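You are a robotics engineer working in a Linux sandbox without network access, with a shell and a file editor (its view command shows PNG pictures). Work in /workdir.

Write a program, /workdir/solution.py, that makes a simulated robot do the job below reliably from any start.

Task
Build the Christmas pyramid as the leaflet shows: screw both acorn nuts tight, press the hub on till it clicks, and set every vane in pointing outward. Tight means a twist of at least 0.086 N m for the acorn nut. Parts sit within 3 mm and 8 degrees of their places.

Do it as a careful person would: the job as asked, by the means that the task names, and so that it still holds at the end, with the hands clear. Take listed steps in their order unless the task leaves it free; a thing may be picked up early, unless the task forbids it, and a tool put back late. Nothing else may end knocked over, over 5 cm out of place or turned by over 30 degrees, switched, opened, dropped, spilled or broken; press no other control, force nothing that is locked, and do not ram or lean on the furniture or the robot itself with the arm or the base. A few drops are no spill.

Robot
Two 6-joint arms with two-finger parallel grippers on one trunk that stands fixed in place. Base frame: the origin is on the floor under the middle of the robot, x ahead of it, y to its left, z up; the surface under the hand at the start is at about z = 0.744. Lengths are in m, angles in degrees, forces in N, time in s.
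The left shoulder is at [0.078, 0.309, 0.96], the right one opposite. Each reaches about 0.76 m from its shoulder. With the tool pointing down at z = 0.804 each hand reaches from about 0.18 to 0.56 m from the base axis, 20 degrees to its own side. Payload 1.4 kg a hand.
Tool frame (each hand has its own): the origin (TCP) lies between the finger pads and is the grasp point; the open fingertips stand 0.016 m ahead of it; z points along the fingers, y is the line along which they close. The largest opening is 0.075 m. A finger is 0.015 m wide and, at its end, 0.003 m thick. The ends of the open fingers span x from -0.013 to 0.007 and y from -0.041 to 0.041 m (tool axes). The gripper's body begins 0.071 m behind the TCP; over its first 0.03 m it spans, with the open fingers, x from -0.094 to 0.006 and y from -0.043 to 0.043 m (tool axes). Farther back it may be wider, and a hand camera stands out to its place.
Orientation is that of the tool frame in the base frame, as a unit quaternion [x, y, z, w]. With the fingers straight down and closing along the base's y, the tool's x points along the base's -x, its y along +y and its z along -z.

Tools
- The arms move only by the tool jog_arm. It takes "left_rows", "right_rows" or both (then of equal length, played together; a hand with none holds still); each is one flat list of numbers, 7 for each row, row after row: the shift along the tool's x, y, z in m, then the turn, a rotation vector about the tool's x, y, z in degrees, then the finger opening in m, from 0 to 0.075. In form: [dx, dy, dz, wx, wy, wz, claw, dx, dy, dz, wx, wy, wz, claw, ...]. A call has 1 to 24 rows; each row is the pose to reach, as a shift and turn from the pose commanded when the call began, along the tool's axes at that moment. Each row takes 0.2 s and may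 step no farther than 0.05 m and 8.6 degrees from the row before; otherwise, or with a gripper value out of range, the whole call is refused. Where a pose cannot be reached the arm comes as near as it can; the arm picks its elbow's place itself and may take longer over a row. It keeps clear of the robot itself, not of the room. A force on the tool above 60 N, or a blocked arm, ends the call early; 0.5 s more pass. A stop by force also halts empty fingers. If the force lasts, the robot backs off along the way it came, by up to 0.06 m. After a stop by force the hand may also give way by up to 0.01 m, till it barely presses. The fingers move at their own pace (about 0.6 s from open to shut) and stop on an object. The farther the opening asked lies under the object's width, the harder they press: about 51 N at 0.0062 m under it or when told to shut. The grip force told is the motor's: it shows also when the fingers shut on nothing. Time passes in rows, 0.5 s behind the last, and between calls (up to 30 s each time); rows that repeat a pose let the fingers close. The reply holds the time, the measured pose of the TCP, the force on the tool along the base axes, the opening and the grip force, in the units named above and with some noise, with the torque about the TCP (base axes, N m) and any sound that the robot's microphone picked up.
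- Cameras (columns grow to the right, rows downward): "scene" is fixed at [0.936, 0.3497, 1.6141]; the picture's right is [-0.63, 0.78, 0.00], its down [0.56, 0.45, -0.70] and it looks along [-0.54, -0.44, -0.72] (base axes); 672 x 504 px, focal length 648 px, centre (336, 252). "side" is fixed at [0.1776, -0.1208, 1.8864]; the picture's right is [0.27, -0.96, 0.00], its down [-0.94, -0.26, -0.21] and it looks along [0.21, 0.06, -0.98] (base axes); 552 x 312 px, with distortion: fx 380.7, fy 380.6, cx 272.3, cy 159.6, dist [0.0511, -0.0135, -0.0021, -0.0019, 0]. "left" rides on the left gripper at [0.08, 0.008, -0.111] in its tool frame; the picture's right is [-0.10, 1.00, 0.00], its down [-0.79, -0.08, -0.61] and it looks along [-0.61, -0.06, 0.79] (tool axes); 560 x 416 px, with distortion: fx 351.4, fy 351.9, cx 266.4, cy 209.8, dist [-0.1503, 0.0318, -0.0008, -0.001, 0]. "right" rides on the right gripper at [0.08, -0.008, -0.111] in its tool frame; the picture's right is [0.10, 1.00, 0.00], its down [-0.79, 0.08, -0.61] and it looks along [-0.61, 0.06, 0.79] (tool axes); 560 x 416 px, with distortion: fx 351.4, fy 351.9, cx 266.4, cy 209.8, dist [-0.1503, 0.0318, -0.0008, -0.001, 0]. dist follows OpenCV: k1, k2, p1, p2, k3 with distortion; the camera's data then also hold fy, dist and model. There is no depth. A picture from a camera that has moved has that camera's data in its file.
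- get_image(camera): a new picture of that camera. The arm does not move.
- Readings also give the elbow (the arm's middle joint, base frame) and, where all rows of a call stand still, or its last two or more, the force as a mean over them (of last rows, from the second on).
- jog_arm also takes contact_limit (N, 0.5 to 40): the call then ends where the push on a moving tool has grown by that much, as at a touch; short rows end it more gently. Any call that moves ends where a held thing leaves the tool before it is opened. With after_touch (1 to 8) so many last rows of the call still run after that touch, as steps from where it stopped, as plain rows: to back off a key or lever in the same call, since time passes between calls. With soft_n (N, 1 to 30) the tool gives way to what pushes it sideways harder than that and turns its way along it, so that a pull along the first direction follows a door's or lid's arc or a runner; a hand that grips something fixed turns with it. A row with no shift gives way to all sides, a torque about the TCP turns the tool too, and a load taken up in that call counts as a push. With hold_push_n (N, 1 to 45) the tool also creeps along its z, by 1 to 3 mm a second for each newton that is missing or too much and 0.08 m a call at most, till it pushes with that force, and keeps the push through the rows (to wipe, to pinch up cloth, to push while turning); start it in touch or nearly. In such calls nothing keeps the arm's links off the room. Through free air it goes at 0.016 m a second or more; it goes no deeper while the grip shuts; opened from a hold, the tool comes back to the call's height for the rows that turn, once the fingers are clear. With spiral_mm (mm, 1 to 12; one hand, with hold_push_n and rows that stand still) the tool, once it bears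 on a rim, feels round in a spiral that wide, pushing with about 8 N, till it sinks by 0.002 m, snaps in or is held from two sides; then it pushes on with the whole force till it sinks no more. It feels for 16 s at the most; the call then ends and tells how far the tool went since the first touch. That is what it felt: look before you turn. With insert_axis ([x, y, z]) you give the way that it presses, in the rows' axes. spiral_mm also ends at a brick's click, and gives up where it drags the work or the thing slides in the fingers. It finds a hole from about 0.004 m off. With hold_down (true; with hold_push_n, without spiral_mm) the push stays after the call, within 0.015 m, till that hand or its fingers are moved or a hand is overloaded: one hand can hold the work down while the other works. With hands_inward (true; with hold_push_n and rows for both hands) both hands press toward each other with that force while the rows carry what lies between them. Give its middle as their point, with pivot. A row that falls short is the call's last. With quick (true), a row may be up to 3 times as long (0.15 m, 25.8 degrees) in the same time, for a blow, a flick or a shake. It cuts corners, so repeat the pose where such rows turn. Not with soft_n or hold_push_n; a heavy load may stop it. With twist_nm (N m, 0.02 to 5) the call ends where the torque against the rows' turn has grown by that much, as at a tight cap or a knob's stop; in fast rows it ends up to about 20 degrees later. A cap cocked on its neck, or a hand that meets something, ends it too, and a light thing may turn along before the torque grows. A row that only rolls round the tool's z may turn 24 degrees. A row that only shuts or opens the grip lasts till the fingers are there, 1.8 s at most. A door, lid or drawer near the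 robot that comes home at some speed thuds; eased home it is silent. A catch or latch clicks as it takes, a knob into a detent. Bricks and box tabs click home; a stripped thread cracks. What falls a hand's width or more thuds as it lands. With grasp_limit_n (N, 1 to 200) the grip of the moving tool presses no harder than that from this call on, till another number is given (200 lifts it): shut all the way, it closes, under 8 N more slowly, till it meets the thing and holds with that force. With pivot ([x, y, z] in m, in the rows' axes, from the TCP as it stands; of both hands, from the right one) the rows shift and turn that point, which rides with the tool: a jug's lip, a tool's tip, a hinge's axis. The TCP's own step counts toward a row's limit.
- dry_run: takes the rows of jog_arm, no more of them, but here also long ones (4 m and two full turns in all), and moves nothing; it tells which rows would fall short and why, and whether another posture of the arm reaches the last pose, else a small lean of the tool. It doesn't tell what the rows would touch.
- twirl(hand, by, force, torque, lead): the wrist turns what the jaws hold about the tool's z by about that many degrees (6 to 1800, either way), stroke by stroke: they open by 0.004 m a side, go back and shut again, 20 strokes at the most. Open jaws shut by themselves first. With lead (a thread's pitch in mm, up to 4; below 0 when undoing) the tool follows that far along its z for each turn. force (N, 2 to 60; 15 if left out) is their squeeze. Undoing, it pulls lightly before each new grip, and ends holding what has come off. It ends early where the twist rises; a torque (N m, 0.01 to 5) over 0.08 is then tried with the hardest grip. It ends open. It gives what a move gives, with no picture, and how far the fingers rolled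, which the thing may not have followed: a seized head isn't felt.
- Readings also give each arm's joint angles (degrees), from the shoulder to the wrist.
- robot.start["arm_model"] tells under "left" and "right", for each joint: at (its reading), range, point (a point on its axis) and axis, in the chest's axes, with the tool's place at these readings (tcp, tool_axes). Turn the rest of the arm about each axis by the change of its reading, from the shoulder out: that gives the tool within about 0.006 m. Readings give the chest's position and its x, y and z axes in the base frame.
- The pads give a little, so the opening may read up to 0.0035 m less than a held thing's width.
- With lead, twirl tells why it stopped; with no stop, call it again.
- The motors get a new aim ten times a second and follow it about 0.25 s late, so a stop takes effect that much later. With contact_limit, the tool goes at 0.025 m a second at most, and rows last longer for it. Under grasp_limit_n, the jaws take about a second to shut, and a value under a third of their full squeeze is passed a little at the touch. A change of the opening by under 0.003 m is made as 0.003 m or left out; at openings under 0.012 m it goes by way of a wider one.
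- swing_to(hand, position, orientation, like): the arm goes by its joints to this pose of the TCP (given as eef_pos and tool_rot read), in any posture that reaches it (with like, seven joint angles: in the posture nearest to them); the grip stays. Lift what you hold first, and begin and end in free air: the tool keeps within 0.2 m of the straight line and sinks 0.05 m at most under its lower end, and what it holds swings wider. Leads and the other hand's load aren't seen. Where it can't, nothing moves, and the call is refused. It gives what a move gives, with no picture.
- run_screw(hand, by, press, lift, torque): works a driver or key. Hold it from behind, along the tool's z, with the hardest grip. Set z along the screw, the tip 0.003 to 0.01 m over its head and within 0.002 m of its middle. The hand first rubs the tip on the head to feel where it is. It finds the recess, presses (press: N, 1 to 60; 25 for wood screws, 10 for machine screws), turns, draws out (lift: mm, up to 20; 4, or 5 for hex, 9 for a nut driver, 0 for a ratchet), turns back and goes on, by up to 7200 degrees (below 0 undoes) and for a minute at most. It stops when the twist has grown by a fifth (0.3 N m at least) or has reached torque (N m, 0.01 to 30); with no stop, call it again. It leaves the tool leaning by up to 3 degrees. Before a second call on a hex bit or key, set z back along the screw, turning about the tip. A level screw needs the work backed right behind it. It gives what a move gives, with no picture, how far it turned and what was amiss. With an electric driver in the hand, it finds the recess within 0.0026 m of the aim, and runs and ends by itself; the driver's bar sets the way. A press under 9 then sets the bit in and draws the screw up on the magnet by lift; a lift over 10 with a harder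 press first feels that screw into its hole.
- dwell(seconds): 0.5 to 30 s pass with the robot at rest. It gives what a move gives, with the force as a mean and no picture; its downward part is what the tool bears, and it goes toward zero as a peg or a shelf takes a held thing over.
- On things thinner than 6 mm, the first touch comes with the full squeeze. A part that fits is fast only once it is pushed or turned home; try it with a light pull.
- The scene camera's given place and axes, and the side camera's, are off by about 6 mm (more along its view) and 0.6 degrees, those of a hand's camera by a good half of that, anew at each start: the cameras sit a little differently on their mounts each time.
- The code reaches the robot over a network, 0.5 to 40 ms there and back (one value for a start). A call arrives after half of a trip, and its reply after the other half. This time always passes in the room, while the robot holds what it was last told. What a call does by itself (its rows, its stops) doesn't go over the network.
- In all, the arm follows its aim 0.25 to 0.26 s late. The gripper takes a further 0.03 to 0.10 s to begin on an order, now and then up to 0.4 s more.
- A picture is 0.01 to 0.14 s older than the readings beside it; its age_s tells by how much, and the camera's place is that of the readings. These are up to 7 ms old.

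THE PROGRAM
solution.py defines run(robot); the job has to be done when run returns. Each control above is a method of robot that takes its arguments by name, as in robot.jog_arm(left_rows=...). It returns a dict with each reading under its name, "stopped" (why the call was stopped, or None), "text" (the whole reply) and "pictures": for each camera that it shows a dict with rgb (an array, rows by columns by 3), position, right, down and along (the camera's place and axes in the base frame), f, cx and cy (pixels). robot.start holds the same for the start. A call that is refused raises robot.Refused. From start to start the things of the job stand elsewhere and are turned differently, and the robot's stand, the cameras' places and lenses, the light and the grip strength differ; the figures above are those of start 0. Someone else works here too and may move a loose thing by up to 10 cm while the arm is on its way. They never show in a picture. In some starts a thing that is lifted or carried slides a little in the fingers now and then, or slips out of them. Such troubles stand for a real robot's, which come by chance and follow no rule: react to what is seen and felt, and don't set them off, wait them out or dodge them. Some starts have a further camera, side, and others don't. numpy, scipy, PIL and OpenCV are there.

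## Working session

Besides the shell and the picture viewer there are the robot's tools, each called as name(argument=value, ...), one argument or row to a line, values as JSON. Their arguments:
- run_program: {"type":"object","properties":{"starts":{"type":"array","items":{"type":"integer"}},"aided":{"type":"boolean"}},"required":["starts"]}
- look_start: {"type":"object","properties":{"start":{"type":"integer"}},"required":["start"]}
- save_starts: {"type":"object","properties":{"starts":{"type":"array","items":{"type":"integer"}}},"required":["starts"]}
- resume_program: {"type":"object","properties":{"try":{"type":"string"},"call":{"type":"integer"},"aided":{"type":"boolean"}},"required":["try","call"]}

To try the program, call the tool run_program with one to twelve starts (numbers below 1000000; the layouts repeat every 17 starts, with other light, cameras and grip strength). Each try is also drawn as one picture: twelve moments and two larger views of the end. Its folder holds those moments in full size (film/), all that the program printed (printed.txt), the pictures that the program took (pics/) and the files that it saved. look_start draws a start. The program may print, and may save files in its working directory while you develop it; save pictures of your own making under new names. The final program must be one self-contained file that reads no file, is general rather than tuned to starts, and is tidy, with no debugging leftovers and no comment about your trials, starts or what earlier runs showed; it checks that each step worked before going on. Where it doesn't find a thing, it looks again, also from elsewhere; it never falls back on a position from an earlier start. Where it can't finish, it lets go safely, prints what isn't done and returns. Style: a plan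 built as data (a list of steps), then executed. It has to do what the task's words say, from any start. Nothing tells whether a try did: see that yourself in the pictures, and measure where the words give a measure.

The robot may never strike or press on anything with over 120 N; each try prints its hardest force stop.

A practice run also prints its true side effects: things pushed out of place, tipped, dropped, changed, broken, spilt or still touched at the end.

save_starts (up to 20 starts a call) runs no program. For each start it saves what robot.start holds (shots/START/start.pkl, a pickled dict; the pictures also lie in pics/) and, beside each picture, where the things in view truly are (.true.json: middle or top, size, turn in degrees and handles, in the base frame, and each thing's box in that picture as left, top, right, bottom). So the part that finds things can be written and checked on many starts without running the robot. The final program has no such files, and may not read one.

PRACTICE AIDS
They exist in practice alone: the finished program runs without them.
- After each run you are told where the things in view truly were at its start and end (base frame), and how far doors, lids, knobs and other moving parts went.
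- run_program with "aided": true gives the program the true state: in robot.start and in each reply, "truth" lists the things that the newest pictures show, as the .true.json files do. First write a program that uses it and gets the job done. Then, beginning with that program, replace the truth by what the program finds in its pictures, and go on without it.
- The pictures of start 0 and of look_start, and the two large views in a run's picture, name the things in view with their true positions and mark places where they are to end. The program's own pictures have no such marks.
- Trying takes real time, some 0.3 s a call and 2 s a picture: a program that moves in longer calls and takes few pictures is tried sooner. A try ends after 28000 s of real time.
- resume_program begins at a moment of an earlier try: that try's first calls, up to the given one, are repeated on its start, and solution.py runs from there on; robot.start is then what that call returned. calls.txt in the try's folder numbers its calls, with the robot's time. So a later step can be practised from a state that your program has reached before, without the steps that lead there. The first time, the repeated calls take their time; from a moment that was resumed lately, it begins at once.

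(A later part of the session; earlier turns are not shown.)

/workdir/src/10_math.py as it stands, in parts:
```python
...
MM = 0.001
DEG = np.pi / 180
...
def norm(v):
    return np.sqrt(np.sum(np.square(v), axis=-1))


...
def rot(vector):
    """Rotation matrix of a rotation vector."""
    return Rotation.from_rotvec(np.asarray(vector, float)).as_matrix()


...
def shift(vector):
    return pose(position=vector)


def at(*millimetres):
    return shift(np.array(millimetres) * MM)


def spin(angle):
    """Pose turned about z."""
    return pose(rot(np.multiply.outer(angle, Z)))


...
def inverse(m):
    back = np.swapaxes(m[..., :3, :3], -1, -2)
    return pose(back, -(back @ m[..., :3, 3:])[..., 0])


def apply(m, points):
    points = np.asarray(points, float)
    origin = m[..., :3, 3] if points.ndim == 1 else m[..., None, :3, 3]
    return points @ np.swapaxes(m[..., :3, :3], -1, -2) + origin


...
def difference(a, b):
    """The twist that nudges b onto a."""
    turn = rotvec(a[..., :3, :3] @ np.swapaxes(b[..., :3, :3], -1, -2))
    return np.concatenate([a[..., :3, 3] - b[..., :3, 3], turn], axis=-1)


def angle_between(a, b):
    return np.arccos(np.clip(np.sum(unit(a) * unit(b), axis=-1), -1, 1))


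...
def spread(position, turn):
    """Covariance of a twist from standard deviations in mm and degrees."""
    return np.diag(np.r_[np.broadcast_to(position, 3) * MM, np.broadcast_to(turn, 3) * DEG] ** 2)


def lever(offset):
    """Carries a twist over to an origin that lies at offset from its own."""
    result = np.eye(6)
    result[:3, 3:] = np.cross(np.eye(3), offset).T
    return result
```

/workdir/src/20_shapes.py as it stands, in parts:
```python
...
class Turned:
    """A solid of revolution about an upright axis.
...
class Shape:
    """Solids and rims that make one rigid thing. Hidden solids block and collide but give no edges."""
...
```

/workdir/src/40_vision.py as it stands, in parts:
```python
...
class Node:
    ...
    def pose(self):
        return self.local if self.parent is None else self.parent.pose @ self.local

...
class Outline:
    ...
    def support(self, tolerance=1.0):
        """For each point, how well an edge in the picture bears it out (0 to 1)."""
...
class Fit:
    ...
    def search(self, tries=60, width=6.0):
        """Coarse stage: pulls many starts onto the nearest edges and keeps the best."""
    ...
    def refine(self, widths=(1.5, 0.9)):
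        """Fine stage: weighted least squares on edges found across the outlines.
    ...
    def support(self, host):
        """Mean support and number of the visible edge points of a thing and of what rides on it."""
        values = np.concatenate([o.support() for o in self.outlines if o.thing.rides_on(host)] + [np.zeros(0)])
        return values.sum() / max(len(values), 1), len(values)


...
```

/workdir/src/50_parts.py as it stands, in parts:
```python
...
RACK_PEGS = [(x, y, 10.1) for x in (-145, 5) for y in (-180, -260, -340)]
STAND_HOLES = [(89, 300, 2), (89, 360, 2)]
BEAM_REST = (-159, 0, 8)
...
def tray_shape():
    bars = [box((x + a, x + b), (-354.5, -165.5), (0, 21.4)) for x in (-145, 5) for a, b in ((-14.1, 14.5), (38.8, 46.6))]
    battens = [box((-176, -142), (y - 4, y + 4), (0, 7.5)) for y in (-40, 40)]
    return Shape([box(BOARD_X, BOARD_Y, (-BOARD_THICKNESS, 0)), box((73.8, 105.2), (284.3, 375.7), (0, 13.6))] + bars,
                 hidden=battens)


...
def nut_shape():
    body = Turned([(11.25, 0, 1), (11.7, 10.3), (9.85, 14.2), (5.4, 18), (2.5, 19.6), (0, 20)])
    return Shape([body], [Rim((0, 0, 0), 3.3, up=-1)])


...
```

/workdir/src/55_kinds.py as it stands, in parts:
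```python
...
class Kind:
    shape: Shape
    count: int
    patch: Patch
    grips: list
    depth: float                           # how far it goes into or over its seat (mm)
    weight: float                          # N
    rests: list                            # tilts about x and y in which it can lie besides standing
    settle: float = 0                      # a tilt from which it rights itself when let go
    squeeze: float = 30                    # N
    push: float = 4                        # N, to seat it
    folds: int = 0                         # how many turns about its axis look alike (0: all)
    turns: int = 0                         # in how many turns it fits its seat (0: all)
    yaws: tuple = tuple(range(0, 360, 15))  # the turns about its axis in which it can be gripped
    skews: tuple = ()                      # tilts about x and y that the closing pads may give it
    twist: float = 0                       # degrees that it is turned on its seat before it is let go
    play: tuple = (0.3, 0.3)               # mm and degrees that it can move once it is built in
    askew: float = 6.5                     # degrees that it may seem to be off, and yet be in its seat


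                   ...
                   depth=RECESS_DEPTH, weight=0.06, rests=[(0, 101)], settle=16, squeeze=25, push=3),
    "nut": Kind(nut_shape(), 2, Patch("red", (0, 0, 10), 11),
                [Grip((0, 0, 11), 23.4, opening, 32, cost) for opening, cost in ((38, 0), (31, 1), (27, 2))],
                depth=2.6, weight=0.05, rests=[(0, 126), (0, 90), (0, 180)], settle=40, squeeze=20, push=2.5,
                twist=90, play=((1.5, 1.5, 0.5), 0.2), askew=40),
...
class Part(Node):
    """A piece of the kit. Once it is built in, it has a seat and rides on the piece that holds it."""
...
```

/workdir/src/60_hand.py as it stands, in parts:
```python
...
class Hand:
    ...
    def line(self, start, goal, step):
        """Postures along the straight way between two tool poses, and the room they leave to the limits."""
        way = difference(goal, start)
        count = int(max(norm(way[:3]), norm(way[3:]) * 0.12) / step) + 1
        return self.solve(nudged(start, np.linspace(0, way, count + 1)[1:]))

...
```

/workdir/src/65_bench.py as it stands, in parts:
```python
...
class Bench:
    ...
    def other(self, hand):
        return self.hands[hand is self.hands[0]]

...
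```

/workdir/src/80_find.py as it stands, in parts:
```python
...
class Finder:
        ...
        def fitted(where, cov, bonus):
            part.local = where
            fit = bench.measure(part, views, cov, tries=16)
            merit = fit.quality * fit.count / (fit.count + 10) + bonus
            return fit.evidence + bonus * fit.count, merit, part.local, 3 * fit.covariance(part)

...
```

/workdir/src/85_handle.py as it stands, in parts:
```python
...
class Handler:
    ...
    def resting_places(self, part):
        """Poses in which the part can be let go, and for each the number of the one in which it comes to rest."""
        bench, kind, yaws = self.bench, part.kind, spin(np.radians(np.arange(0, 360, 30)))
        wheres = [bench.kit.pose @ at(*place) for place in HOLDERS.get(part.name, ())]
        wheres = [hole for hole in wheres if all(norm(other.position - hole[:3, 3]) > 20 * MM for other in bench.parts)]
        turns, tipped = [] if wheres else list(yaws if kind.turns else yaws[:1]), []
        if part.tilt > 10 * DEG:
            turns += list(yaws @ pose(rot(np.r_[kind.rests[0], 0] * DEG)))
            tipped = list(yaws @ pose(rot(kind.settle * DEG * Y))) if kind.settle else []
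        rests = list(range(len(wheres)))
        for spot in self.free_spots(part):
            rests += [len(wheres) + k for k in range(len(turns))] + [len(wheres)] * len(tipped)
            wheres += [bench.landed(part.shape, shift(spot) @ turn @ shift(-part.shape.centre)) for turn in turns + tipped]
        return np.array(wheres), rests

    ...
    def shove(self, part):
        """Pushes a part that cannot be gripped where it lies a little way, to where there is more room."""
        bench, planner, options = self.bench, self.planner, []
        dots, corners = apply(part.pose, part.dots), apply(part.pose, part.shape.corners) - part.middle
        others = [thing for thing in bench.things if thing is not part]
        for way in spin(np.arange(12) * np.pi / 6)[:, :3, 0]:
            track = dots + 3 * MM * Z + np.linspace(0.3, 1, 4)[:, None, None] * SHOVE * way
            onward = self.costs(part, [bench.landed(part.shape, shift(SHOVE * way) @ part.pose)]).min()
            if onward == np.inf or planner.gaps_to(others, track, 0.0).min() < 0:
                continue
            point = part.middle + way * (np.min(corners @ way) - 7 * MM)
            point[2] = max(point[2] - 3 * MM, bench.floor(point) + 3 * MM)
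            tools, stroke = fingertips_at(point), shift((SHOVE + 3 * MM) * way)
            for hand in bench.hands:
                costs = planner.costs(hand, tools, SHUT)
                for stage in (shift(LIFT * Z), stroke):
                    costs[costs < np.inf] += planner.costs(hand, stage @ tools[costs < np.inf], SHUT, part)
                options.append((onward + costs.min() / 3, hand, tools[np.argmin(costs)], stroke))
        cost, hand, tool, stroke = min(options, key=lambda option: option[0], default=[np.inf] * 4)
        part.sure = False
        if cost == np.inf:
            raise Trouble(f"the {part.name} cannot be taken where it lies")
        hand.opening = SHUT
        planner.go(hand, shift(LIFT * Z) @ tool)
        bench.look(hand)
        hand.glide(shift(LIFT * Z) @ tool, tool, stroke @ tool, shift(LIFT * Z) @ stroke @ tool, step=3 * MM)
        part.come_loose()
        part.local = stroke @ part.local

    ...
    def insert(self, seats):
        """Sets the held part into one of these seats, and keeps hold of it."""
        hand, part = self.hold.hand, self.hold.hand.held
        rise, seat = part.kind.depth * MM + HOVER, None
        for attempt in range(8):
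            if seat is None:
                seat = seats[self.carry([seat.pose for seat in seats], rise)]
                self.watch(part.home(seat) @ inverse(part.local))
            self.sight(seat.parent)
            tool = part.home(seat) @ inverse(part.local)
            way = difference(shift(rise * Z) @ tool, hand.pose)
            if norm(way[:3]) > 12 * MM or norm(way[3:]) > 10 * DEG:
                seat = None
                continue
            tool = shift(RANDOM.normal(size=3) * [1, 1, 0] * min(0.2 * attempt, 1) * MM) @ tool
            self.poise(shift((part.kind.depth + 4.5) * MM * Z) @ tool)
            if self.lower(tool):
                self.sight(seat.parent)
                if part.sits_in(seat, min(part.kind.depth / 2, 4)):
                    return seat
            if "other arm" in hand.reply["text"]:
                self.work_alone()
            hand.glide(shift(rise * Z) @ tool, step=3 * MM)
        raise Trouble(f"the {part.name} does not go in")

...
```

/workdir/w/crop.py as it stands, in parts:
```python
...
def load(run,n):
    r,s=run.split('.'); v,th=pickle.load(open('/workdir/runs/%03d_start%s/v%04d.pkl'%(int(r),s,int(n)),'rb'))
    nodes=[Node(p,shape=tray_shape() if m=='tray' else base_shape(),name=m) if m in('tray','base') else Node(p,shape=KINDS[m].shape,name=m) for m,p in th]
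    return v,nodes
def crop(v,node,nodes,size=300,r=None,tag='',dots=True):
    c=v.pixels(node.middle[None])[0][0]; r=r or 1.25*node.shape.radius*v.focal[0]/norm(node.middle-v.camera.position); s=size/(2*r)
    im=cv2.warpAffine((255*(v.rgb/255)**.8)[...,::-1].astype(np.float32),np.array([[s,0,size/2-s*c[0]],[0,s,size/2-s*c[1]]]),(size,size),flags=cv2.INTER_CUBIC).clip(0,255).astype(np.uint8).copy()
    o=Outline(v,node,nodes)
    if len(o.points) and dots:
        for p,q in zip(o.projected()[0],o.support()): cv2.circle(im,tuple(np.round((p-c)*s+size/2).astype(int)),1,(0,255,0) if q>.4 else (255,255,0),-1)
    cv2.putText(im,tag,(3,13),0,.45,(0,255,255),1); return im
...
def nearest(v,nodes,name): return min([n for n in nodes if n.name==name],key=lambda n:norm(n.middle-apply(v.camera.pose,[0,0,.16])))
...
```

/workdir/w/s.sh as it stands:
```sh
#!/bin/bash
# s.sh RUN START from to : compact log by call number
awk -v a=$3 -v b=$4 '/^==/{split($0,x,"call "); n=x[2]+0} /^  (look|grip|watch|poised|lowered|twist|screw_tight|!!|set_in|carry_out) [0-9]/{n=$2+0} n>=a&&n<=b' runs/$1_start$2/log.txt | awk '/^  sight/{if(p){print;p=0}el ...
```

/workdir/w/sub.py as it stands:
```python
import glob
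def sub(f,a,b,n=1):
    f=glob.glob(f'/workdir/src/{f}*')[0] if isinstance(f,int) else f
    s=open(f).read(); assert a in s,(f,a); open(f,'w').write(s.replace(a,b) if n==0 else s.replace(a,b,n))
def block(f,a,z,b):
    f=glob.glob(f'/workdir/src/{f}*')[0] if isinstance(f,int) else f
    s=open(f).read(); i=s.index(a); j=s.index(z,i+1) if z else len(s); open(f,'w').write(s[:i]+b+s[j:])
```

```bash
cd /workdir/w; python - <<'E'
from sub import *
sub(85,'''            way = difference(shift(rise * Z) @ tool, hand.pose)
            if norm(way[:3]) > 12 * MM or norm(way[3:]) > 10 * DEG:
''','''            way = difference(shift(rise * Z) @ tool, hand.pose)
            room = hand.line(shift(rise * Z) @ tool, tool, 4 * MM)[1].min()
            if norm(way[:3]) > 12 * MM or norm(way[3:]) > 10 * DEG or room < 2 * DEG:
''')
E
cd ..; X="look\|sight\|follow\|poised\|lowered" w/s.sh 034 44 111 170 | head -20; echo; X="look\|twist" w/s.sh 034 44 374 470 | head -64
```

```text
== set in angel attempt 1 call 117 t 248
 inspect angel [-123. 312. 1.] tilt 0
 examine 0.75 angel [-122. 312. 1.] tilt 0
 choose take angel L pose 0 grip 1 yaw 120 lean -21 cost 3.4
 pick angel q 0.72 77 [0.2 -0.1 -0.1 0.3 -0.1 -0.2]
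 grip 127 [-0.4 -0.2 0.2 -0.1 0.1 0] w 23.0
 watch 131 2 angle 64 dist 319
set in angel: the angel does not go in
 put_down [-122. 312. 1.] [0 0 1.]
== set in angel attempt 2 call 158 t 320
 inspect angel [-122. 312. 1.] tilt 0
 still_there nut q 0.50 48 [0 0.6 0.7 -0.3 0.1 -0.6]
 examine 0.76 angel [-121. 313. 1.] tilt 0
 choose take angel L pose 0 grip 1 yaw 135 lean -21 cost 3.4
 pick angel q 0.81 77 [-0.1 -0.8 -0.1 -0.2 0.3 0]
 grip 168 [0.6 -1.1 0.2 -0.1 -0.1 -0.2] w 23.4

 still_there beam q 0.76 469 [0 -0.2 -0.1 0 0.5 0] 0.84/234 0.65/235
== set in nut attempt 0 call 374 t 778
 choose take nut L pose 1 grip 0 yaw 0 lean -68 cost 3.0
 pick nut q 0.52 63 [0.5 0.8 0.6 1.9 -0.2 0.6]
 grip 382 [0.7 0.2 -0.7 0.1 0 0.3] w 22.1
 watch 387 2 angle 98 dist 248
 sight nut q 0.71 75 [-0.8 -0.2 -1.2 0.1 -13. 0.6] 0.85/31 0.60/44
 follow pillar [0.1 0.1 0.2 0.2 0.1 0] [0.1 74.1 6.2]
 watch 394 2 angle 110 dist 247
 sight nut q 0.67 76 [0.2 -0.3 -1.5 0.1 -9.4 1.1] 0.78/37 0.51/39
 follow pillar [0.1 -0.1 0.1 0 0 0] [0.2 74.1 6.4]
 poised 396 [0.3 -0.6 7.5 9.5 -1. -0.1]
 lowered 396 False [0.1 -2.7 16. 9.5 -1. -0.1] w 22.1
 sight nut q 0.67 77 [0 0 -0.1 0 -0.7 0.6] 0.80/36 0.51/41
 follow pillar [0 0 0 0 0 0] [0.2 74. 6.3]
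 poised 398 [-0.5 -0.4 7.5 9.5 -1.1 -0.1]
 lowered 398 False [-0.8 -2.5 16. 9.5 -1.1 -0.1] w 22.1
 sight nut q 0.66 78 [0 -0.2 0 0 -0.1 0.8] 0.80/36 0.50/42
 follow pillar [0 0 0 0 0 0] [0.1 74.1 6.3]
 poised 400 [-0.1 0.1 7.5 9.6 -1.9 -0.2]
 lowered 400 False [-0.5 -2. 16.1 9.6 -1.9 -0.2] w 22.1
 sight nut q 0.65 72 [0 -0.1 -0.6 0 -3. 0.6] 0.81/32 0.45/40
 follow pillar [0 0 0 0 0 0] [0.2 74. 6.3]
 poised 402 [0.1 -0.2 7.5 9.4 -1.9 -0.2]
 lowered 402 False [-0.3 -2.3 16. 9.4 -1.9 -0.2] w 22.1
 sight nut q 0.66 72 [0 0 -0.5 0 -2.6 0.8] 0.81/32 0.45/40
 follow pillar [0 0 0 0 0 0] [0.1 74. 6.3]
 poised 404 [0.3 0.6 7.5 9.3 -2. -0.2]
 lowered 404 False [-0.1 -1.5 16. 9.3 -2. -0.2] w 22.1
 sight nut q 0.65 72 [0 -0.1 -0.5 0 -3.2 1.] 0.81/32 0.46/40
 follow pillar [0 0 0 0 0 0] [0.1 74. 6.3]
set in nut: the nut cannot be set down as it is held
 put_down [-135. 456. 0] [-0.18 -0.98 -0.06]
 sight nut q 0.54 40 [0.9 0.4 -0.6 0 8.8 -0.5]
== set in nut attempt 1 call 415 t 862
 inspect nut [-135. 456. 0] tilt 93
 examine 0.72 nut [-136. 441. 7.] tilt 178
 choose take nut L pose 0 grip 0 yaw 0 lean -164 cost inf
 choose take nut L pose 1 grip 0 yaw 0 lean 164 cost 1.7
 choose stopover nut L pose 54 grip 0 yaw 0 lean 164 cost 10.2
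 pick nut q 0.64 99 [-0.3 -0.3 -0.1 0.8 -2.2 0.6]
 grip 425 [0.9 0 2. 0 -0.3 0.1] w 21.8
 put_down [5. 277. 16.] [0 0.81 -0.59]
 sight nut q 0.80 63 [-3.1 -0.2 4.3 0.1 3.3 -0.1]
 inspect nut [5. 277. 16.] tilt 126
 examine 0.74 nut [6. 292. 19.] tilt 177
 choose take nut L pose 0 grip 0 yaw 0 lean -164 cost inf
 choose take nut L pose 0 grip 0 yaw 0 lean -164 cost inf
 choose stopover nut L pose 0 grip 0 yaw 0 lean -164 cost inf
 inspect nut [-214. 167. 3.] tilt 143
 examine 0.57 nut [-212. 171. 2.] tilt 144
 choose take nut L pose 0 grip 0 yaw 0 lean -164 cost inf
 choose take nut L pose 0 grip 0 yaw 0 lean -164 cost inf
 choose stopover nut L pose 0 grip 0 yaw 0 lean -164 cost inf
 !! 454 jog_arm ['heard: thud']
 inspect nut [-240 171. 2.] tilt 144
```

```bash
cd /workdir; ls runs/034_start44 | grep -E "^o0(3[789]|4[0-6])" | tr '\n' ' '; grep -n "nut" runs/034_start44/log.txt | head -8; cd w; python crop.py 8 210 nut 34.44:379,388,389,395,396,413,418,421,423,429,434,437,443,446,457,460
```

```text
o0370.jpg o0373.jpg o0374.jpg o0379.jpg o0388.jpg o0389.jpg o0395.jpg o0396.jpg o0397.jpg o0398.jpg o0399.jpg o0400.jpg o0401.jpg o0402.jpg o0403.jpg o0404.jpg o0405.jpg o0406.jpg o0412.jpg o0417.jpg o0420.jpg o0422.jpg o0429.jpg o0435.jpg o0437.jpg o0447.jpg o0449.jpg o0460.jpg o0462.jpg o0464.jpg o0466.jpg o0468.jpg 17:  examine 0.68 nut [-213.  195.    9.] tilt 170
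18:  examine 0.57 nut [-136.  456.   -1.] tilt 90
20: inspect nut [-136.  456.   -1.] tilt 90
23:  examine 0.58 nut [-136.  456.   -0.] tilt 91
29: inspect nut [-213.  195.    9.] tilt 170
32:  examine 0.57 nut [-215.  195.    3.] tilt 143
215:  still_there nut q 0.50 48 [-0.   0.6  0.7 -0.3  0.1 -0.6]
263:  still_there nut q 0.49 86 [-0.2  0.4  1.   2.4  1.4 -0.4]Traceback (most recent call last):
  File "/workdir/w/crop.py", line 23, in <module>
    v,nodes=load(run,n); ims.append(crop(v,nearest(v,nodes,sys.argv[3].replace('_',' ')),nodes,int(sys.argv[2]),tag=run+':'+n))
            ~~~~^^^^^^^
  File "/workdir/w/crop.py", line 4, in load
    r,s=run.split('.'); v,th=pickle.load(open('/workdir/runs/%03d_start%s/v%04d.pkl'%(int(r),s,int(n)),'rb'))
                                         ~~~~^^^^^^^^^^^^^^^^^^^^^^^^^^^^^^^^^^^^^^^^^^^^^^^^^^^^^^^^^^^^^^^
FileNotFoundError: [Errno 2] No such file or directory: '/workdir/runs/034_start44/v0413.pkl'
```

```bash
cd /workdir/w; python crop.py 6 260 nut 34.44:379,388,389,395,396,406,412,417,420,422,429,435,437,447,449,460,462,464
```

```text
(no output)
```

View /workdir/w/a.png

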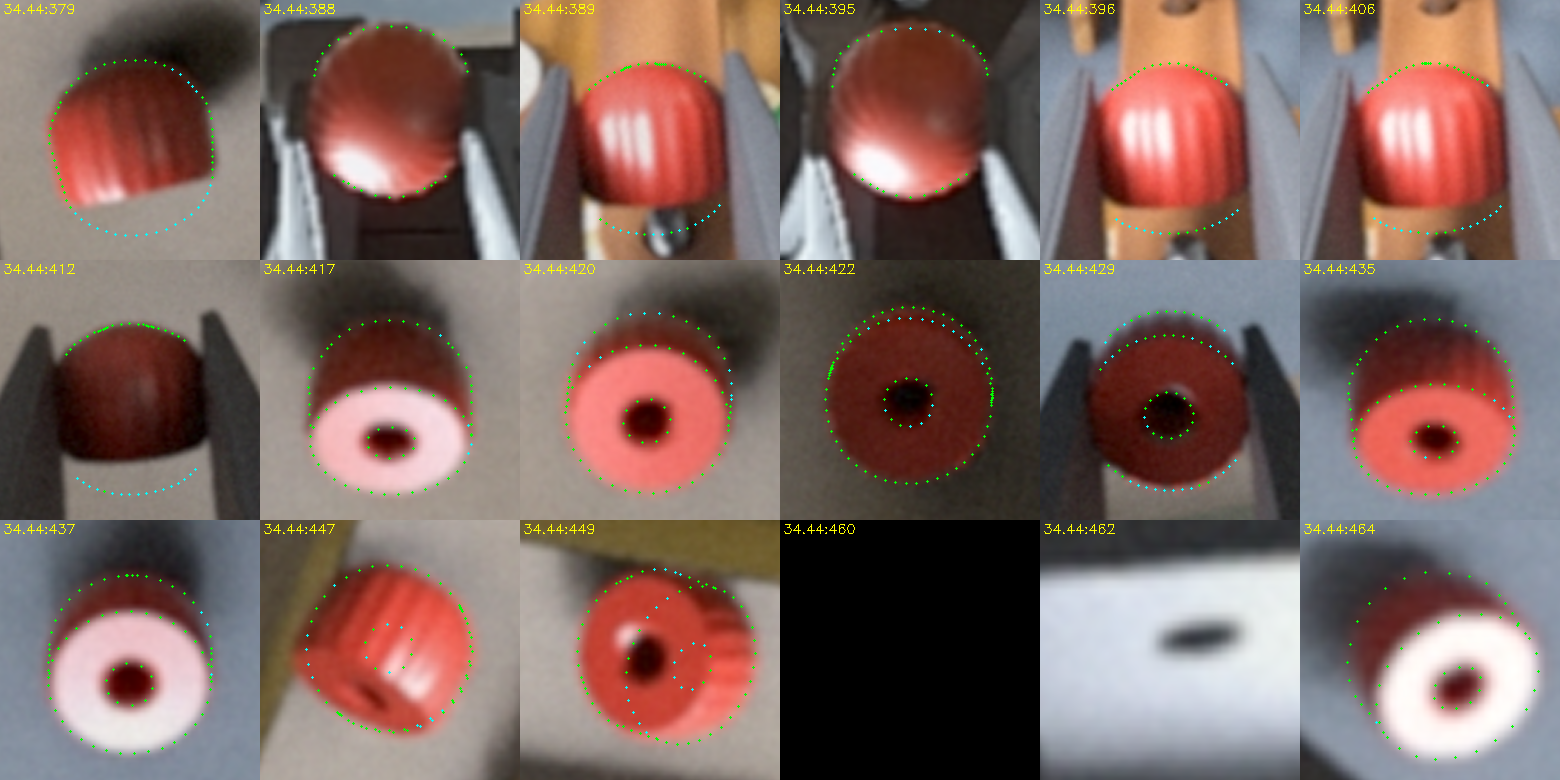

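```bash
cd /workdir; for d in runs/0*; do [ -f $d/log.txt ] && awk -v d=${d#runs/} '/ inspect nut/{a=$NF; p=$0; next} /examine .* nut/&&p{ if(a>10||$NF>10) printf "%s %s>%s(%s) ", (f++?"":d), a,$NF,$2; p=""} /pick nut/{if(f)printf "P "} /put_down/{if(f&&n)printf "D "} /^== /{n=($0~/nut/)} /== screw/{if(f)printf "S "} END{if(f)print ""}' $d/log.txt; done | cut -c1-400; sed -n 60,178p src/80_find.py
```

```text
031_start36 40>127(0.73) P S 
031_start37 0>129(0.43)  129>121(0.42)  121>125(0.46)  125>0(0.47)  127>124(0.45)  124>122(0.47)  126>126(0.45)  126>125(0.42)  125>0(0.44) 
031_start40 16>0(0.82) P S 
031_start44 88>87(0.58)  127>96(0.69) P D  107>103(0.69) P D  111>0(0.71) P D D D D 
031_start46 0>91(0.60)  91>136(0.65) 
034_start35 172>0(0.83) P S P S 
034_start36 40>39(0.73) P S P S 
034_start44 90>91(0.58)  170>143(0.57) P D  93>178(0.72) P D  126>177(0.74)  143>144(0.57)  177>178(0.75)  178>87(0.52)  178>178(0.75)  178>92(0.58) P D  91>137(0.69) P D  126>137(0.64) P D  126>135(0.70) P D  126>178(0.75)  178>178(0.76)  178>94(0.60) P D  95>85(0.60) P S P S 
034_start48 90>178(0.65)  178>178(0.70) 
            bench.kit.local = guess
            fit = Fit(views, things, [bench.kit] + [view.camera for view in views], things)
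            fit.search(200, 8).search(20, 3).refine()
            found.append((fit.quality, bench.kit.local))
            fit.undo()
            if fit.quality > 0.6:
                break
        quality, bench.kit.local = max(found, key=lambda entry: entry[0], default=(0, np.eye(4)))
        return quality > 0.5

    def find_kit(self):
        robot = self.bench.robot
        names = [name for name in robot.start["pictures"] if name not in HANDS]
        if not self.fit_kit([robot.start["pictures"][name] for name in names]):
            self.bench.kit.local = shift(-Z)
            for hand in self.bench.hands:
                hand.glide(shift(0.05 * Z) @ hand.pose, step=12 * MM)
                self.planner.park(hand)
            if not self.fit_kit([robot.get_image(camera=name)["pictures"][name] for name in names]):
                raise Trouble("the kit is nowhere to be seen")

    # Loose parts, in views that are at hand.

    def bare(self, view):
        """Which pixels show the table, the board or the base, away from all that is known to be there."""
        bench = self.bench
        coarse = grid((4, view.size[0] + 4), (4, view.size[1] + 4), 8)[..., :2]
        rays, height = view.rays(coarse), view.camera.position[2] - bench.kit.position[2] - MM
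        ends = view.camera.position + rays * height / np.maximum(-rays[:, 2:], 0.25)
        known = view.blockers + [thing for thing in bench.things if thing is not bench.base]
        bare = (view.visible(ends, known) & (rays[:, 2] < -0.35)).reshape(coarse.shape[:2])
        bare = np.kron(bare.T, np.ones((8, 8), np.uint8))[:view.size[1], :view.size[0]]
        rims = view.pixels(apply(bench.base.pose, Outline(view, bench.base, []).points))[0].astype(int)
        bare[rims[:, 1], rims[:, 0]] = 0
        return cv2.erode(bare, np.ones((13, 13), np.uint8))

    def seeds(self, patch, views, bares):
        """Places where the views agree on a patch of this paint and size."""
        bench, step = self.bench, 4 * MM
        places = apply(bench.kit.pose, grid((-0.25, 0.18), (-0.56, 0.6), step))
        places[..., 2] = bench.floor(places) + 13 * MM
        total, count = np.zeros(places.shape[:2]), np.zeros(places.shape[:2])
        for view, bare in zip(views, bares):
            pixels, seen = view.pixels(places)
            columns, rows = pixels[seen].astype(int).T
            signs = view.painted(patch.paint) * bare if patch.paint else view.ringed(bare, patch.radius * MM, places[..., 2].mean())
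            total[seen] += signs[rows, columns]
            count[seen] += 0.3 + 0.7 * bare[rows, columns]
        total, count = (cv2.GaussianBlur(a, (0, 0), 0.25 * patch.radius * MM / step) for a in (total, count))
        return places[peaks(total / (count + 0.7) - 0.03, 7, 14)]

    def lies(self, part, seed, views):
        """The likeliest ways for a part to rest with its patch near the seed: standing, lying and leaning."""
        kind, bench = part.kind, self.bench
        own = spin(np.radians(np.arange(0, 360 / kind.folds, 12) if kind.folds else [0]))
        yaws = spin(np.radians(np.arange(0, 360, 30 if part.shape.radius < 0.05 else 12)))
        groups = [(own, 1), ([yaw @ pose(rot(np.r_[rest, 0] * DEG)) for rest in kind.rests for yaw in yaws], 2)]
        downhill = bench.downhill(seed, kind.patch.radius * MM + 4 * MM)
        if downhill is not None:
            groups.append(([pose(rot(np.cross(Z, downhill) * tilt * DEG)) @ turn for tilt in (15, 25, 35) for turn in own], 1))
        reach = max(8, 0.3 * kind.patch.radius) * MM
        shifts, likeliest = grid((-reach, reach + MM), (-reach, reach + MM), 2.6 * MM).reshape(-1, 1, 3), []
        for turns, count in groups:
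            found = []
            for turn in turns:
                where, scores = bench.landed(part.shape, shift(seed) @ turn @ inverse(at(*kind.patch.point))), 0
                for view in views:
                    points, tangents = part.shape.edges(apply(inverse(where), view.camera.position), part.shape.radius / 9)
                    scores += view.matches(apply(where, points) + shifts, apply(turn, tangents), 2.0).mean(axis=1)
                found.append((scores.max(), shift(shifts[np.argmax(scores), 0]) @ where))
            likeliest += [where for _, where in sorted(found, key=lambda entry: -entry[0])[:count]]
        return likeliest

    def examine(self, name, seed, views, guesses=()):
        """The part of this kind that best explains the edges round a seed, and how well it does."""
        bench, part = self.bench, Part(name, shift(seed))
        probes = seed + grid((-0.012, 0.013), (-0.012, 0.013), 0.012).reshape(-1, 3)
        worth = [view.visible(probes, view.blockers + bench.things).mean() / norm(view.camera.position - seed) for view in views]
        views = [views[k] for k in np.argsort(worth)[::-1][:3] if worth[k] > 0]
        if not views:
            return 0.0, part

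        def fitted(where, cov, bonus):
            part.local = where
            fit = bench.measure(part, views, cov, tries=16)
            merit = fit.quality * fit.count / (fit.count + 10) + bonus
            return fit.evidence + bonus * fit.count, merit, part.local, 3 * fit.covariance(part)

        found = [fitted(at(0, 0, 0.7) @ where, spread((4, 4, 0.4), (0.4, 0.4, 5)), 0.01) if where[2, 2] > 0.995
                 else fitted(where, spread((4, 4, 2), (5, 5, 12)), -0.01) for where in self.lies(part, seed, views)]
        found += [fitted(where, spread(3, 3), -0.04) for where in guesses]
        _, merit, where, _ = max(found, key=lambda entry: entry[0])
        if merit > 0.3:
            found.append(fitted(where, spread(4, 10), -0.07))
        _, merit, part.local, part.cov = max(found, key=lambda entry: entry[0])
        if not part.kind.folds:
            part.local = part.local @ spin(heading(part.local[2, :3]))
        inside = self.planner.gaps_to(bench.parts + [bench.leaflet], apply(part.pose, part.dots), 0.0) < -MM
        return merit * (inside.mean() < 0.15), part

    def spot(self, views):
        """Adds the missing parts that these views show, and looks closer at what may be one."""
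        bench, doubtful, bares = self.bench, [], [self.bare(view) for view in views]
        for name, kind in KINDS.items():
            for seed in self.seeds(kind.patch, views, bares) if bench.missing(name) else ():
                if bench.missing(name):
                    merit, part = self.examine(name, seed, views)
                    if merit > self.CERTAIN:
                        part.sure = part.tilt < 2 * DEG and name != "nut"
                        bench.parts.append(part)
                    elif merit > self.POSSIBLE:
                        doubtful.append((merit, part))
        for _, part in sorted(doubtful, key=lambda entry: -entry[0]):
            if bench.missing(part.name) and all(norm(part.middle - other.middle) > 18 * MM for other in bench.parts):
                bench.parts.append(part)
                self.inspect(part)

    # Going to look.
```

```bash
cd /workdir/w; sed -n 1,16p crop.py; grep -n -B1 -A4 "inspect nut" ../runs/034_start{44,48,36,35}/log.txt | grep -E "look|examine" | sed -E 's/.*start([0-9]+).log.txt.[0-9]+. +/\1 /' | awk '$2=="look"{printf "%s ", $3; next}{print "|", $1, $3, $NF}' | tr '\n' ';'; cat > t39.py <<'E'
from crop import *
ims=[]
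for a in sys.argv[1:]:
    run,ns=a.split(':'); L=[load(run,n) for n in ns.split(',')]; V=[l[0] for l in L]; nodes=L[-1][1]
    n0=nearest(V[-1],nodes,'nut'); p=Part('nut',n0.pose); bl=[n for n in nodes if n is not n0]; c=apply(p.pose,[0,0,.009]); R=[]; t=time.process_time()
    for tilt in range(0,181,30):
        for yaw in np.linspace(0,360,int(12*np.sin(tilt*DEG))+1,endpoint=False):
            p.local=shift(c)@spin(yaw*DEG)@pose(rot(tilt*DEG*Y))@at(0,0,-9); k=lever(p.position-c); p.cov=k@spread(2,12)@k.T
            f=Fit(V,[p],[p],bl).search(16,6).refine(); R.append((f.evidence,f.quality,f.count,p.tilt/DEG,p.local))
    R.sort(key=lambda r:-r[0]); print(a,'was %.0f'%(angle_between(n0.axis,Z)/DEG),*['%.0f/%.2f/%d/t%.0f'%r[:4] for r in R[:7]],'%.1fs'%(time.process_time()-t))
    p.local=R[0][4]; ims+=[crop(v,p,bl,200,tag=a) for v in V]
while len(ims)%8: ims.append(ims[0]*0)
cv2.imwrite('a.png',np.vstack([np.hstack(ims[k:k+8]) for k in range(0,len(ims),8)]))
E
```

```text
"""crop.py cols size RUN.START:N:name[:k] ...   zoomed crops round a part with the current model"""
from harness import *
def load(run,n):
    r,s=run.split('.'); v,th=pickle.load(open('/workdir/runs/%03d_start%s/v%04d.pkl'%(int(r),s,int(n)),'rb'))
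    nodes=[Node(p,shape=tray_shape() if m=='tray' else base_shape(),name=m) if m in('tray','base') else Node(p,shape=KINDS[m].shape,name=m) for m,p in th]
    return v,nodes
def crop(v,node,nodes,size=300,r=None,tag='',dots=True):
    c=v.pixels(node.middle[None])[0][0]; r=r or 1.25*node.shape.radius*v.focal[0]/norm(node.middle-v.camera.position); s=size/(2*r)
    im=cv2.warpAffine((255*(v.rgb/255)**.8)[...,::-1].astype(np.float32),np.array([[s,0,size/2-s*c[0]],[0,s,size/2-s*c[1]]]),(size,size),flags=cv2.INTER_CUBIC).clip(0,255).astype(np.uint8).copy()
    o=Outline(v,node,nodes)
    if len(o.points) and dots:
        for p,q in zip(o.projected()[0],o.support()): cv2.circle(im,tuple(np.round((p-c)*s+size/2).astype(int)),1,(0,255,0) if q>.4 else (255,255,0),-1)
    cv2.putText(im,tag,(3,13),0,.45,(0,255,255),1); return im
def sheet(ims,cols):
    while len(ims)%cols: ims.append(ims[0]*0)
    cv2.imwrite('/workdir/w/a.png',np.vstack([np.hstack(ims[k:k+cols]) for k in range(0,len(ims),cols)]))
| 44 0.70 0;20 23 | 44 0.58 91;| 44 0.68 0;30 32 | 44 0.57 143;417 420 | 44 0.72 178;435 437 | 44 0.74 177;441 447 449 | 44 0.57 144;460 462 464 466 495 499 501 | 44 0.75 178;503 534 538 540 | 44 0.52 87;| 44 0.75 178;570 573 575 | 44 0.75 178;577 612 614 | 44 0.58 92;616 674 676 | 44 0.69 137;678 720 722 | 44 0.64 137;724 767 769 | 44 0.70 135;771 814 816 | 44 0.75 178;818 849 854 856 | 44 0.76 178;858 889 893 895 | 44 0.60 94;897 979 981 | 44 0.60 85;983 1059 1061 | 44 0.55 0;1066 1071 | 44 0.75 0;1073 | 48 0.82 0;21 24 27 29 | 48 0.68 101;43 45 | 48 0.83 0;48 51 | 48 0.70 178;| 36 0.66 101;29 31 | 36 0.80 0;33 35 | 36 0.73 39;| 35 0.74 33;34 36 | 35 0.83 0;38 40 | 35 0.79 0;
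```

```bash
cd /workdir/w; export OMP_NUM_THREADS=1 OPENBLAS_NUM_THREADS=1; python t39.py 34.44:20,23 34.44:30,32 34.44:447,449 34.44:612,614 34.44:674,676 34.44:720,722 34.44:893,895 34.44:979,981 34.44:1059,1061 34.48:48,51 34.36:33,35 34.35:34,36
```

```text
34.44:20,23 was 91 70/0.78/162/t142 70/0.77/166/t142 68/0.78/160/t142 45/0.63/160/t108 44/0.64/149/t151 43/0.63/152/t131 43/0.77/103/t57 1.5s
34.44:30,32 was 143 69/0.80/152/t137 68/0.80/152/t137 66/0.78/154/t146 62/0.77/148/t146 50/0.69/148/t145 50/0.69/146/t157 46/0.81/101/t28 1.4s
34.44:447,449 was 144 65/0.77/155/t137 65/0.77/155/t137 50/0.68/153/t148 50/0.67/153/t131 47/0.66/151/t143 46/0.66/149/t144 45/0.65/150/t152 1.4s
34.44:612,614 was 92 73/0.84/151/t178 72/0.82/152/t178 72/0.82/152/t177 71/0.82/152/t177 71/0.82/152/t178 70/0.81/152/t178 52/0.84/106/t5 1.5s
34.44:674,676 was 137 57/0.74/147/t137 54/0.69/157/t143 51/0.71/142/t140 38/0.59/158/t107 36/0.59/152/t125 36/0.59/152/t117 35/0.69/102/t46 1.5s
34.44:720,722 was 137 60/0.73/156/t145 59/0.73/156/t145 59/0.74/152/t139 43/0.61/164/t93 40/0.75/100/t37 37/0.72/99/t45 36/0.72/99/t41 1.4s
34.44:893,895 was 94 74/0.83/152/t178 74/0.83/153/t178 73/0.83/152/t178 72/0.82/153/t177 72/0.83/152/t178 72/0.82/153/t177 54/0.84/110/t5 1.3s
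34.44:979,981 was 85 55/0.74/141/t137 54/0.72/146/t142 51/0.71/143/t138 35/0.69/105/t68 35/0.69/105/t82 35/0.58/152/t126 35/0.58/149/t152 1.4s
34.44:1059,1061 was 0 19/0.71/51/t139 18/0.69/53/t144 18/0.70/51/t142 17/0.70/49/t154 16/0.68/49/t155 15/0.66/49/t161 14/0.64/49/t159 0.9s
34.48:48,51 was 178 19/0.52/113/t175 19/0.52/111/t172 19/0.52/115/t174 19/0.52/115/t175 19/0.51/115/t174 19/0.51/115/t176 18/0.51/113/t177 1.4s
34.36:33,35 was 39 48/0.80/107/t45 47/0.78/107/t39 46/0.81/100/t40 44/0.80/97/t45 43/0.82/92/t58 42/0.65/140/t119 39/0.63/139/t117 1.5s
34.35:34,36 was 0 54/0.90/98/t2 52/0.86/102/t16 49/0.70/141/t174 48/0.66/154/t115 47/0.83/98/t10 44/0.64/148/t152 44/0.64/148/t129 1.4s
```

View /workdir/w/a.png

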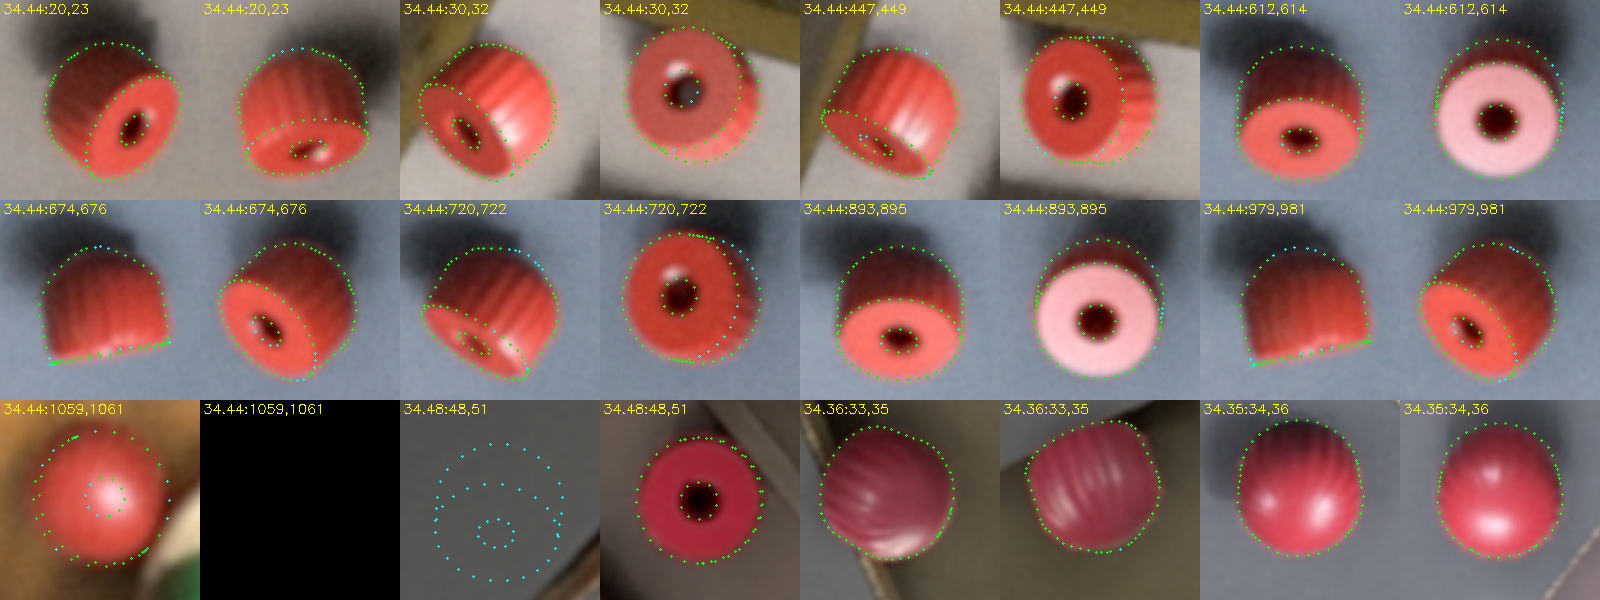

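```bash
cd /workdir/w; export OMP_NUM_THREADS=1 OPENBLAS_NUM_THREADS=1; cat > t40.py <<'E'
from crop import *
S=[]
for a in '34.44:20,23 34.44:30,32 34.44:447,449 34.44:612,614 34.44:674,676 34.44:720,722 34.44:893,895 34.44:979,981 34.36:33,35 34.35:34,36 34.35:38,40 34.36:29,31 34.48:43,45'.split():
    run,ns=a.split(':'); L=[load(run,n) for n in ns.split(',')]; V=[l[0] for l in L]; nodes=L[-1][1]
    n0=nearest(V[-1],nodes,'nut'); p=Part('nut',n0.pose); bl=[n for n in nodes if n is not n0 and norm(n.position-n0.position)<.1]; c=apply(p.pose,[0,0,.009]); R=[]
    for tilt in range(0,181,30):
        for yaw in np.linspace(0,360,int(12*np.sin(tilt*DEG))+1,endpoint=False):
            p.local=shift(c)@spin(yaw*DEG)@pose(rot(tilt*DEG*Y))@at(0,0,-9); k=lever(p.position-c); p.cov=k@spread(2,12)@k.T
            f=Fit(V,[p],[p],bl).search(16,6).refine(); R.append(((f.quality-.5)*f.count,p.local))
    S.append((V,p,bl,max(R,key=lambda r:r[0])[1]))
def score(x,show=False):
    sh=Shape([Turned([(x[0],0,1),(x[1],x[2]),(x[3],x[4]),(x[5],x[6]),(x[7],x[8])])],[Rim((0,0,0),x[9],up=-1)]); t=[];T=[]
    for V,p,bl,w in S:
        p.shape=sh; p.local=w; p.cov=spread(1,5); f=Fit(V,[p],[p],bl); f.SLACK=.2; f.refine(); t.append(np.mean(np.concatenate([o.support(.6) for o in f.outlines]))); T.append(round(p.tilt/DEG))
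    if show: print(np.round(t,2),T)
    return np.mean(t)
x=np.array([11.25,11.7,10.3,9.85,14.2,5.4,18,1,19.5,3.3]); best=score(x,1); print(best)
for st_ in(.5,.5,.25,.25,.12):
    for i in range(10):
        for s in(1,-1):
            y=x.copy(); y[i]+=s*st_*(2 if i in(2,7) else 1)
            if y[7]<.1: continue
            q=score(y)
            if q>best+3e-4: best,x=q,y; break
print(best,x); score(x,1)
E
python t40.py
```

```text
[0.63 0.63 0.6  0.57 0.5  0.58 0.61 0.51 0.74 0.72 0.83 0.63 0.81] [142, 137, 137, 178, 138, 145, 178, 138, 45, 2, 1, 1, 1]
0.6447100564325429
0.6975983170395732 [10.75 11.7  10.06 10.1  14.2   5.78 17.5   1.   19.13  3.67]
[0.64 0.69 0.68 0.72 0.57 0.63 0.74 0.56 0.72 0.79 0.86 0.65 0.84] [141, 138, 138, 179, 139, 140, 179, 139, 45, 2, 1, 1, 1]
```

```bash
cd /workdir/w; python - <<'E'
from sub import *
sub(50,"[(11.25, 0, 1), (11.7, 10.3), (9.85, 14.2), (5.4, 18), (2.5, 19.6), (0, 20)]","[(10.8, 0, 1), (11.7, 10.1), (10.1, 14.2), (5.8, 17.5), (1, 19.1)]")
sub(50,"Rim((0, 0, 0), 3.3, up=-1)","Rim((0, 0, 0), 3.65, up=-1)")
sub(50,"STAND_HOLES = [(89, 300, 2), (89, 360, 2)]","STAND_HOLES, STAND_TOP = [(89, 300, 2), (89, 360, 2)], 13.6")
sub(50,"(284.3, 375.7), (0, 13.6))","(284.3, 375.7), (0, STAND_TOP))")
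sub(55,"rests=[(0, 126), (0, 90), (0, 180)], settle=40,","rests=[(0, 139), (0, 180)], settle=40, nests=(101, 115),")
sub(55,"    squeeze: float = 30 ","    nests: tuple = ()                      # if it is as round as a ball: tilts in which it lies steady on a hole\n    squeeze: float = 30 ")
sub(85,'''        rests = list(range(len(wheres)))
''','''        for x, y, _ in STAND_HOLES:
            nest = bench.kit.pose @ at(x, y, STAND_TOP + kind.patch.radius - 0.5)
            if all(norm(other.position - nest[:3, 3]) > 30 * MM for other in bench.parts):
                wheres += [nest @ yaw @ pose(rot(tilt * DEG * Y)) @ inverse(at(*kind.patch.point))
                           for tilt in kind.nests for yaw in yaws]
        rests = list(range(len(wheres)))
''')
sub(55,'Patch("red", (0, 0, 10), 11)','Patch("red", (0, 0, 8.5), 11)')
sub(85,'''            track = dots + 3 * MM * Z''','''            if way @ bench.kit.pose[:3, 0] < 0 and apply(inverse(bench.kit.pose), part.middle)[0] < -140 * MM:
                continue
            track = dots + 3 * MM * Z''')
sub(80,'''            found.append(fitted(where, spread(4, 10), -0.07))
''','''            found.append(fitted(where, spread(4, 10), -0.07))
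        if merit > 0.3 and part.kind.nests:
            centre, found = at(*part.kind.patch.point), []
            for turn in all_ways(30 * DEG):
                carried = lever(-apply(turn, centre[:3, 3]))
                found.append(fitted(shift((where @ centre)[:3, 3]) @ turn @ inverse(centre), carried @ spread(2, 12) @ carried.T, 0))
''')
E
grep -n "def \|^[A-Z]" ../src/10_math.py; sed -n 1,22p ../src/80_find.py; sed -n 200,225p ../src/80_find.py
```

```text
15:MM = 0.001
16:DEG = np.pi / 180
17:HANDS = ("left", "right")
18:X, Y, Z = np.eye(3)
19:RANDOM = np.random.default_rng(0)
26:def norm(v):
30:def unit(v):
35:def rot(vector):
40:def rotvec(matrix):
44:def pose(rotation=np.eye(3), position=(0, 0, 0)):
53:def shift(vector):
57:def at(*millimetres):
61:def spin(angle):
66:def swung(m, centre, angle):
71:def inverse(m):
76:def apply(m, points):
82:def nudged(m, twist):
87:def difference(a, b):
93:def angle_between(a, b):
97:def heading(v):
101:def wrapped(angle, period=2 * np.pi):
105:def tilt_onto(a, b):
111:def spread(position, turn):
116:def lever(offset):


# ---------------------------------------------------------------------------
# Finding the kit and its loose parts.
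# ---------------------------------------------------------------------------

def grid(xs, ys, step, z=0.0):
    return np.stack(np.meshgrid(np.arange(*xs, step), np.arange(*ys, step), z, indexing="ij"), axis=-1)[:, :, 0]


def peaks(values, window, count):
    """Indices of the highest local maxima of a map."""
    values = values.astype(np.float32)
    found = np.argwhere((values >= cv2.dilate(values, np.ones((window, window), np.uint8))) & (values > 0))
    return tuple(found[np.argsort(-values[tuple(found.T)])[:count]].T)


# Where to look: x and y on the board (mm), distance (m), steepness and swing (degrees).
FIRST_LOOKS = {"right": [(-30, -120, 0.36, 60, 0), (0, 0, 0.3, 50, 20)], "left": [(0, 90, 0.38, 60, 0)]}
SWEEPS = [[(-80, 190, 0.32, 75, -20), (20, 300, 0.32, 65, -30), (-70, 370, 0.32, 75, 20), (40, 380, 0.32, 60, 10)],
          [(60, 470, 0.32, 60, -20), (-120, 470, 0.32, 70, -20), (-170, 290, 0.32, 80, 0), (-150, 110, 0.32, 70, 20),
           (90, 190, 0.34, 60, 20)],
        target = apply(part.pose, np.array(part.kind.patch.point) * MM)
        views = [view for how in ((45, -40), (62, 40))
                 for view in self.view_of(target, 0.21 + 1.2 * part.shape.radius, *how)]
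        self.bench.parts.remove(part)
        merit, found = self.examine(part.name, target, views, [part.pose])
        if merit > self.LIKELY:
            found.sure = True
            self.bench.parts.append(found)
        return views

    def search(self, views):
        """Looks for all missing parts: in these views, then over more and more of the table."""
        for stops in [[]] + SWEEPS:
            if any(self.bench.missing(name) for name in KINDS):
                views = views[-2:] + self.sweep(stops)
                self.spot(views)

    def survey(self):
        """Finds the kit, lets each hand learn where it is from it, and finds the loose parts."""
        left, right = self.bench.hands
        self.find_kit()
        self.sweep(FIRST_LOOKS["right"], [right])
        self.spot(self.sweep(FIRST_LOOKS["left"] + SWEEPS[0], [left]))
        self.search([])
```

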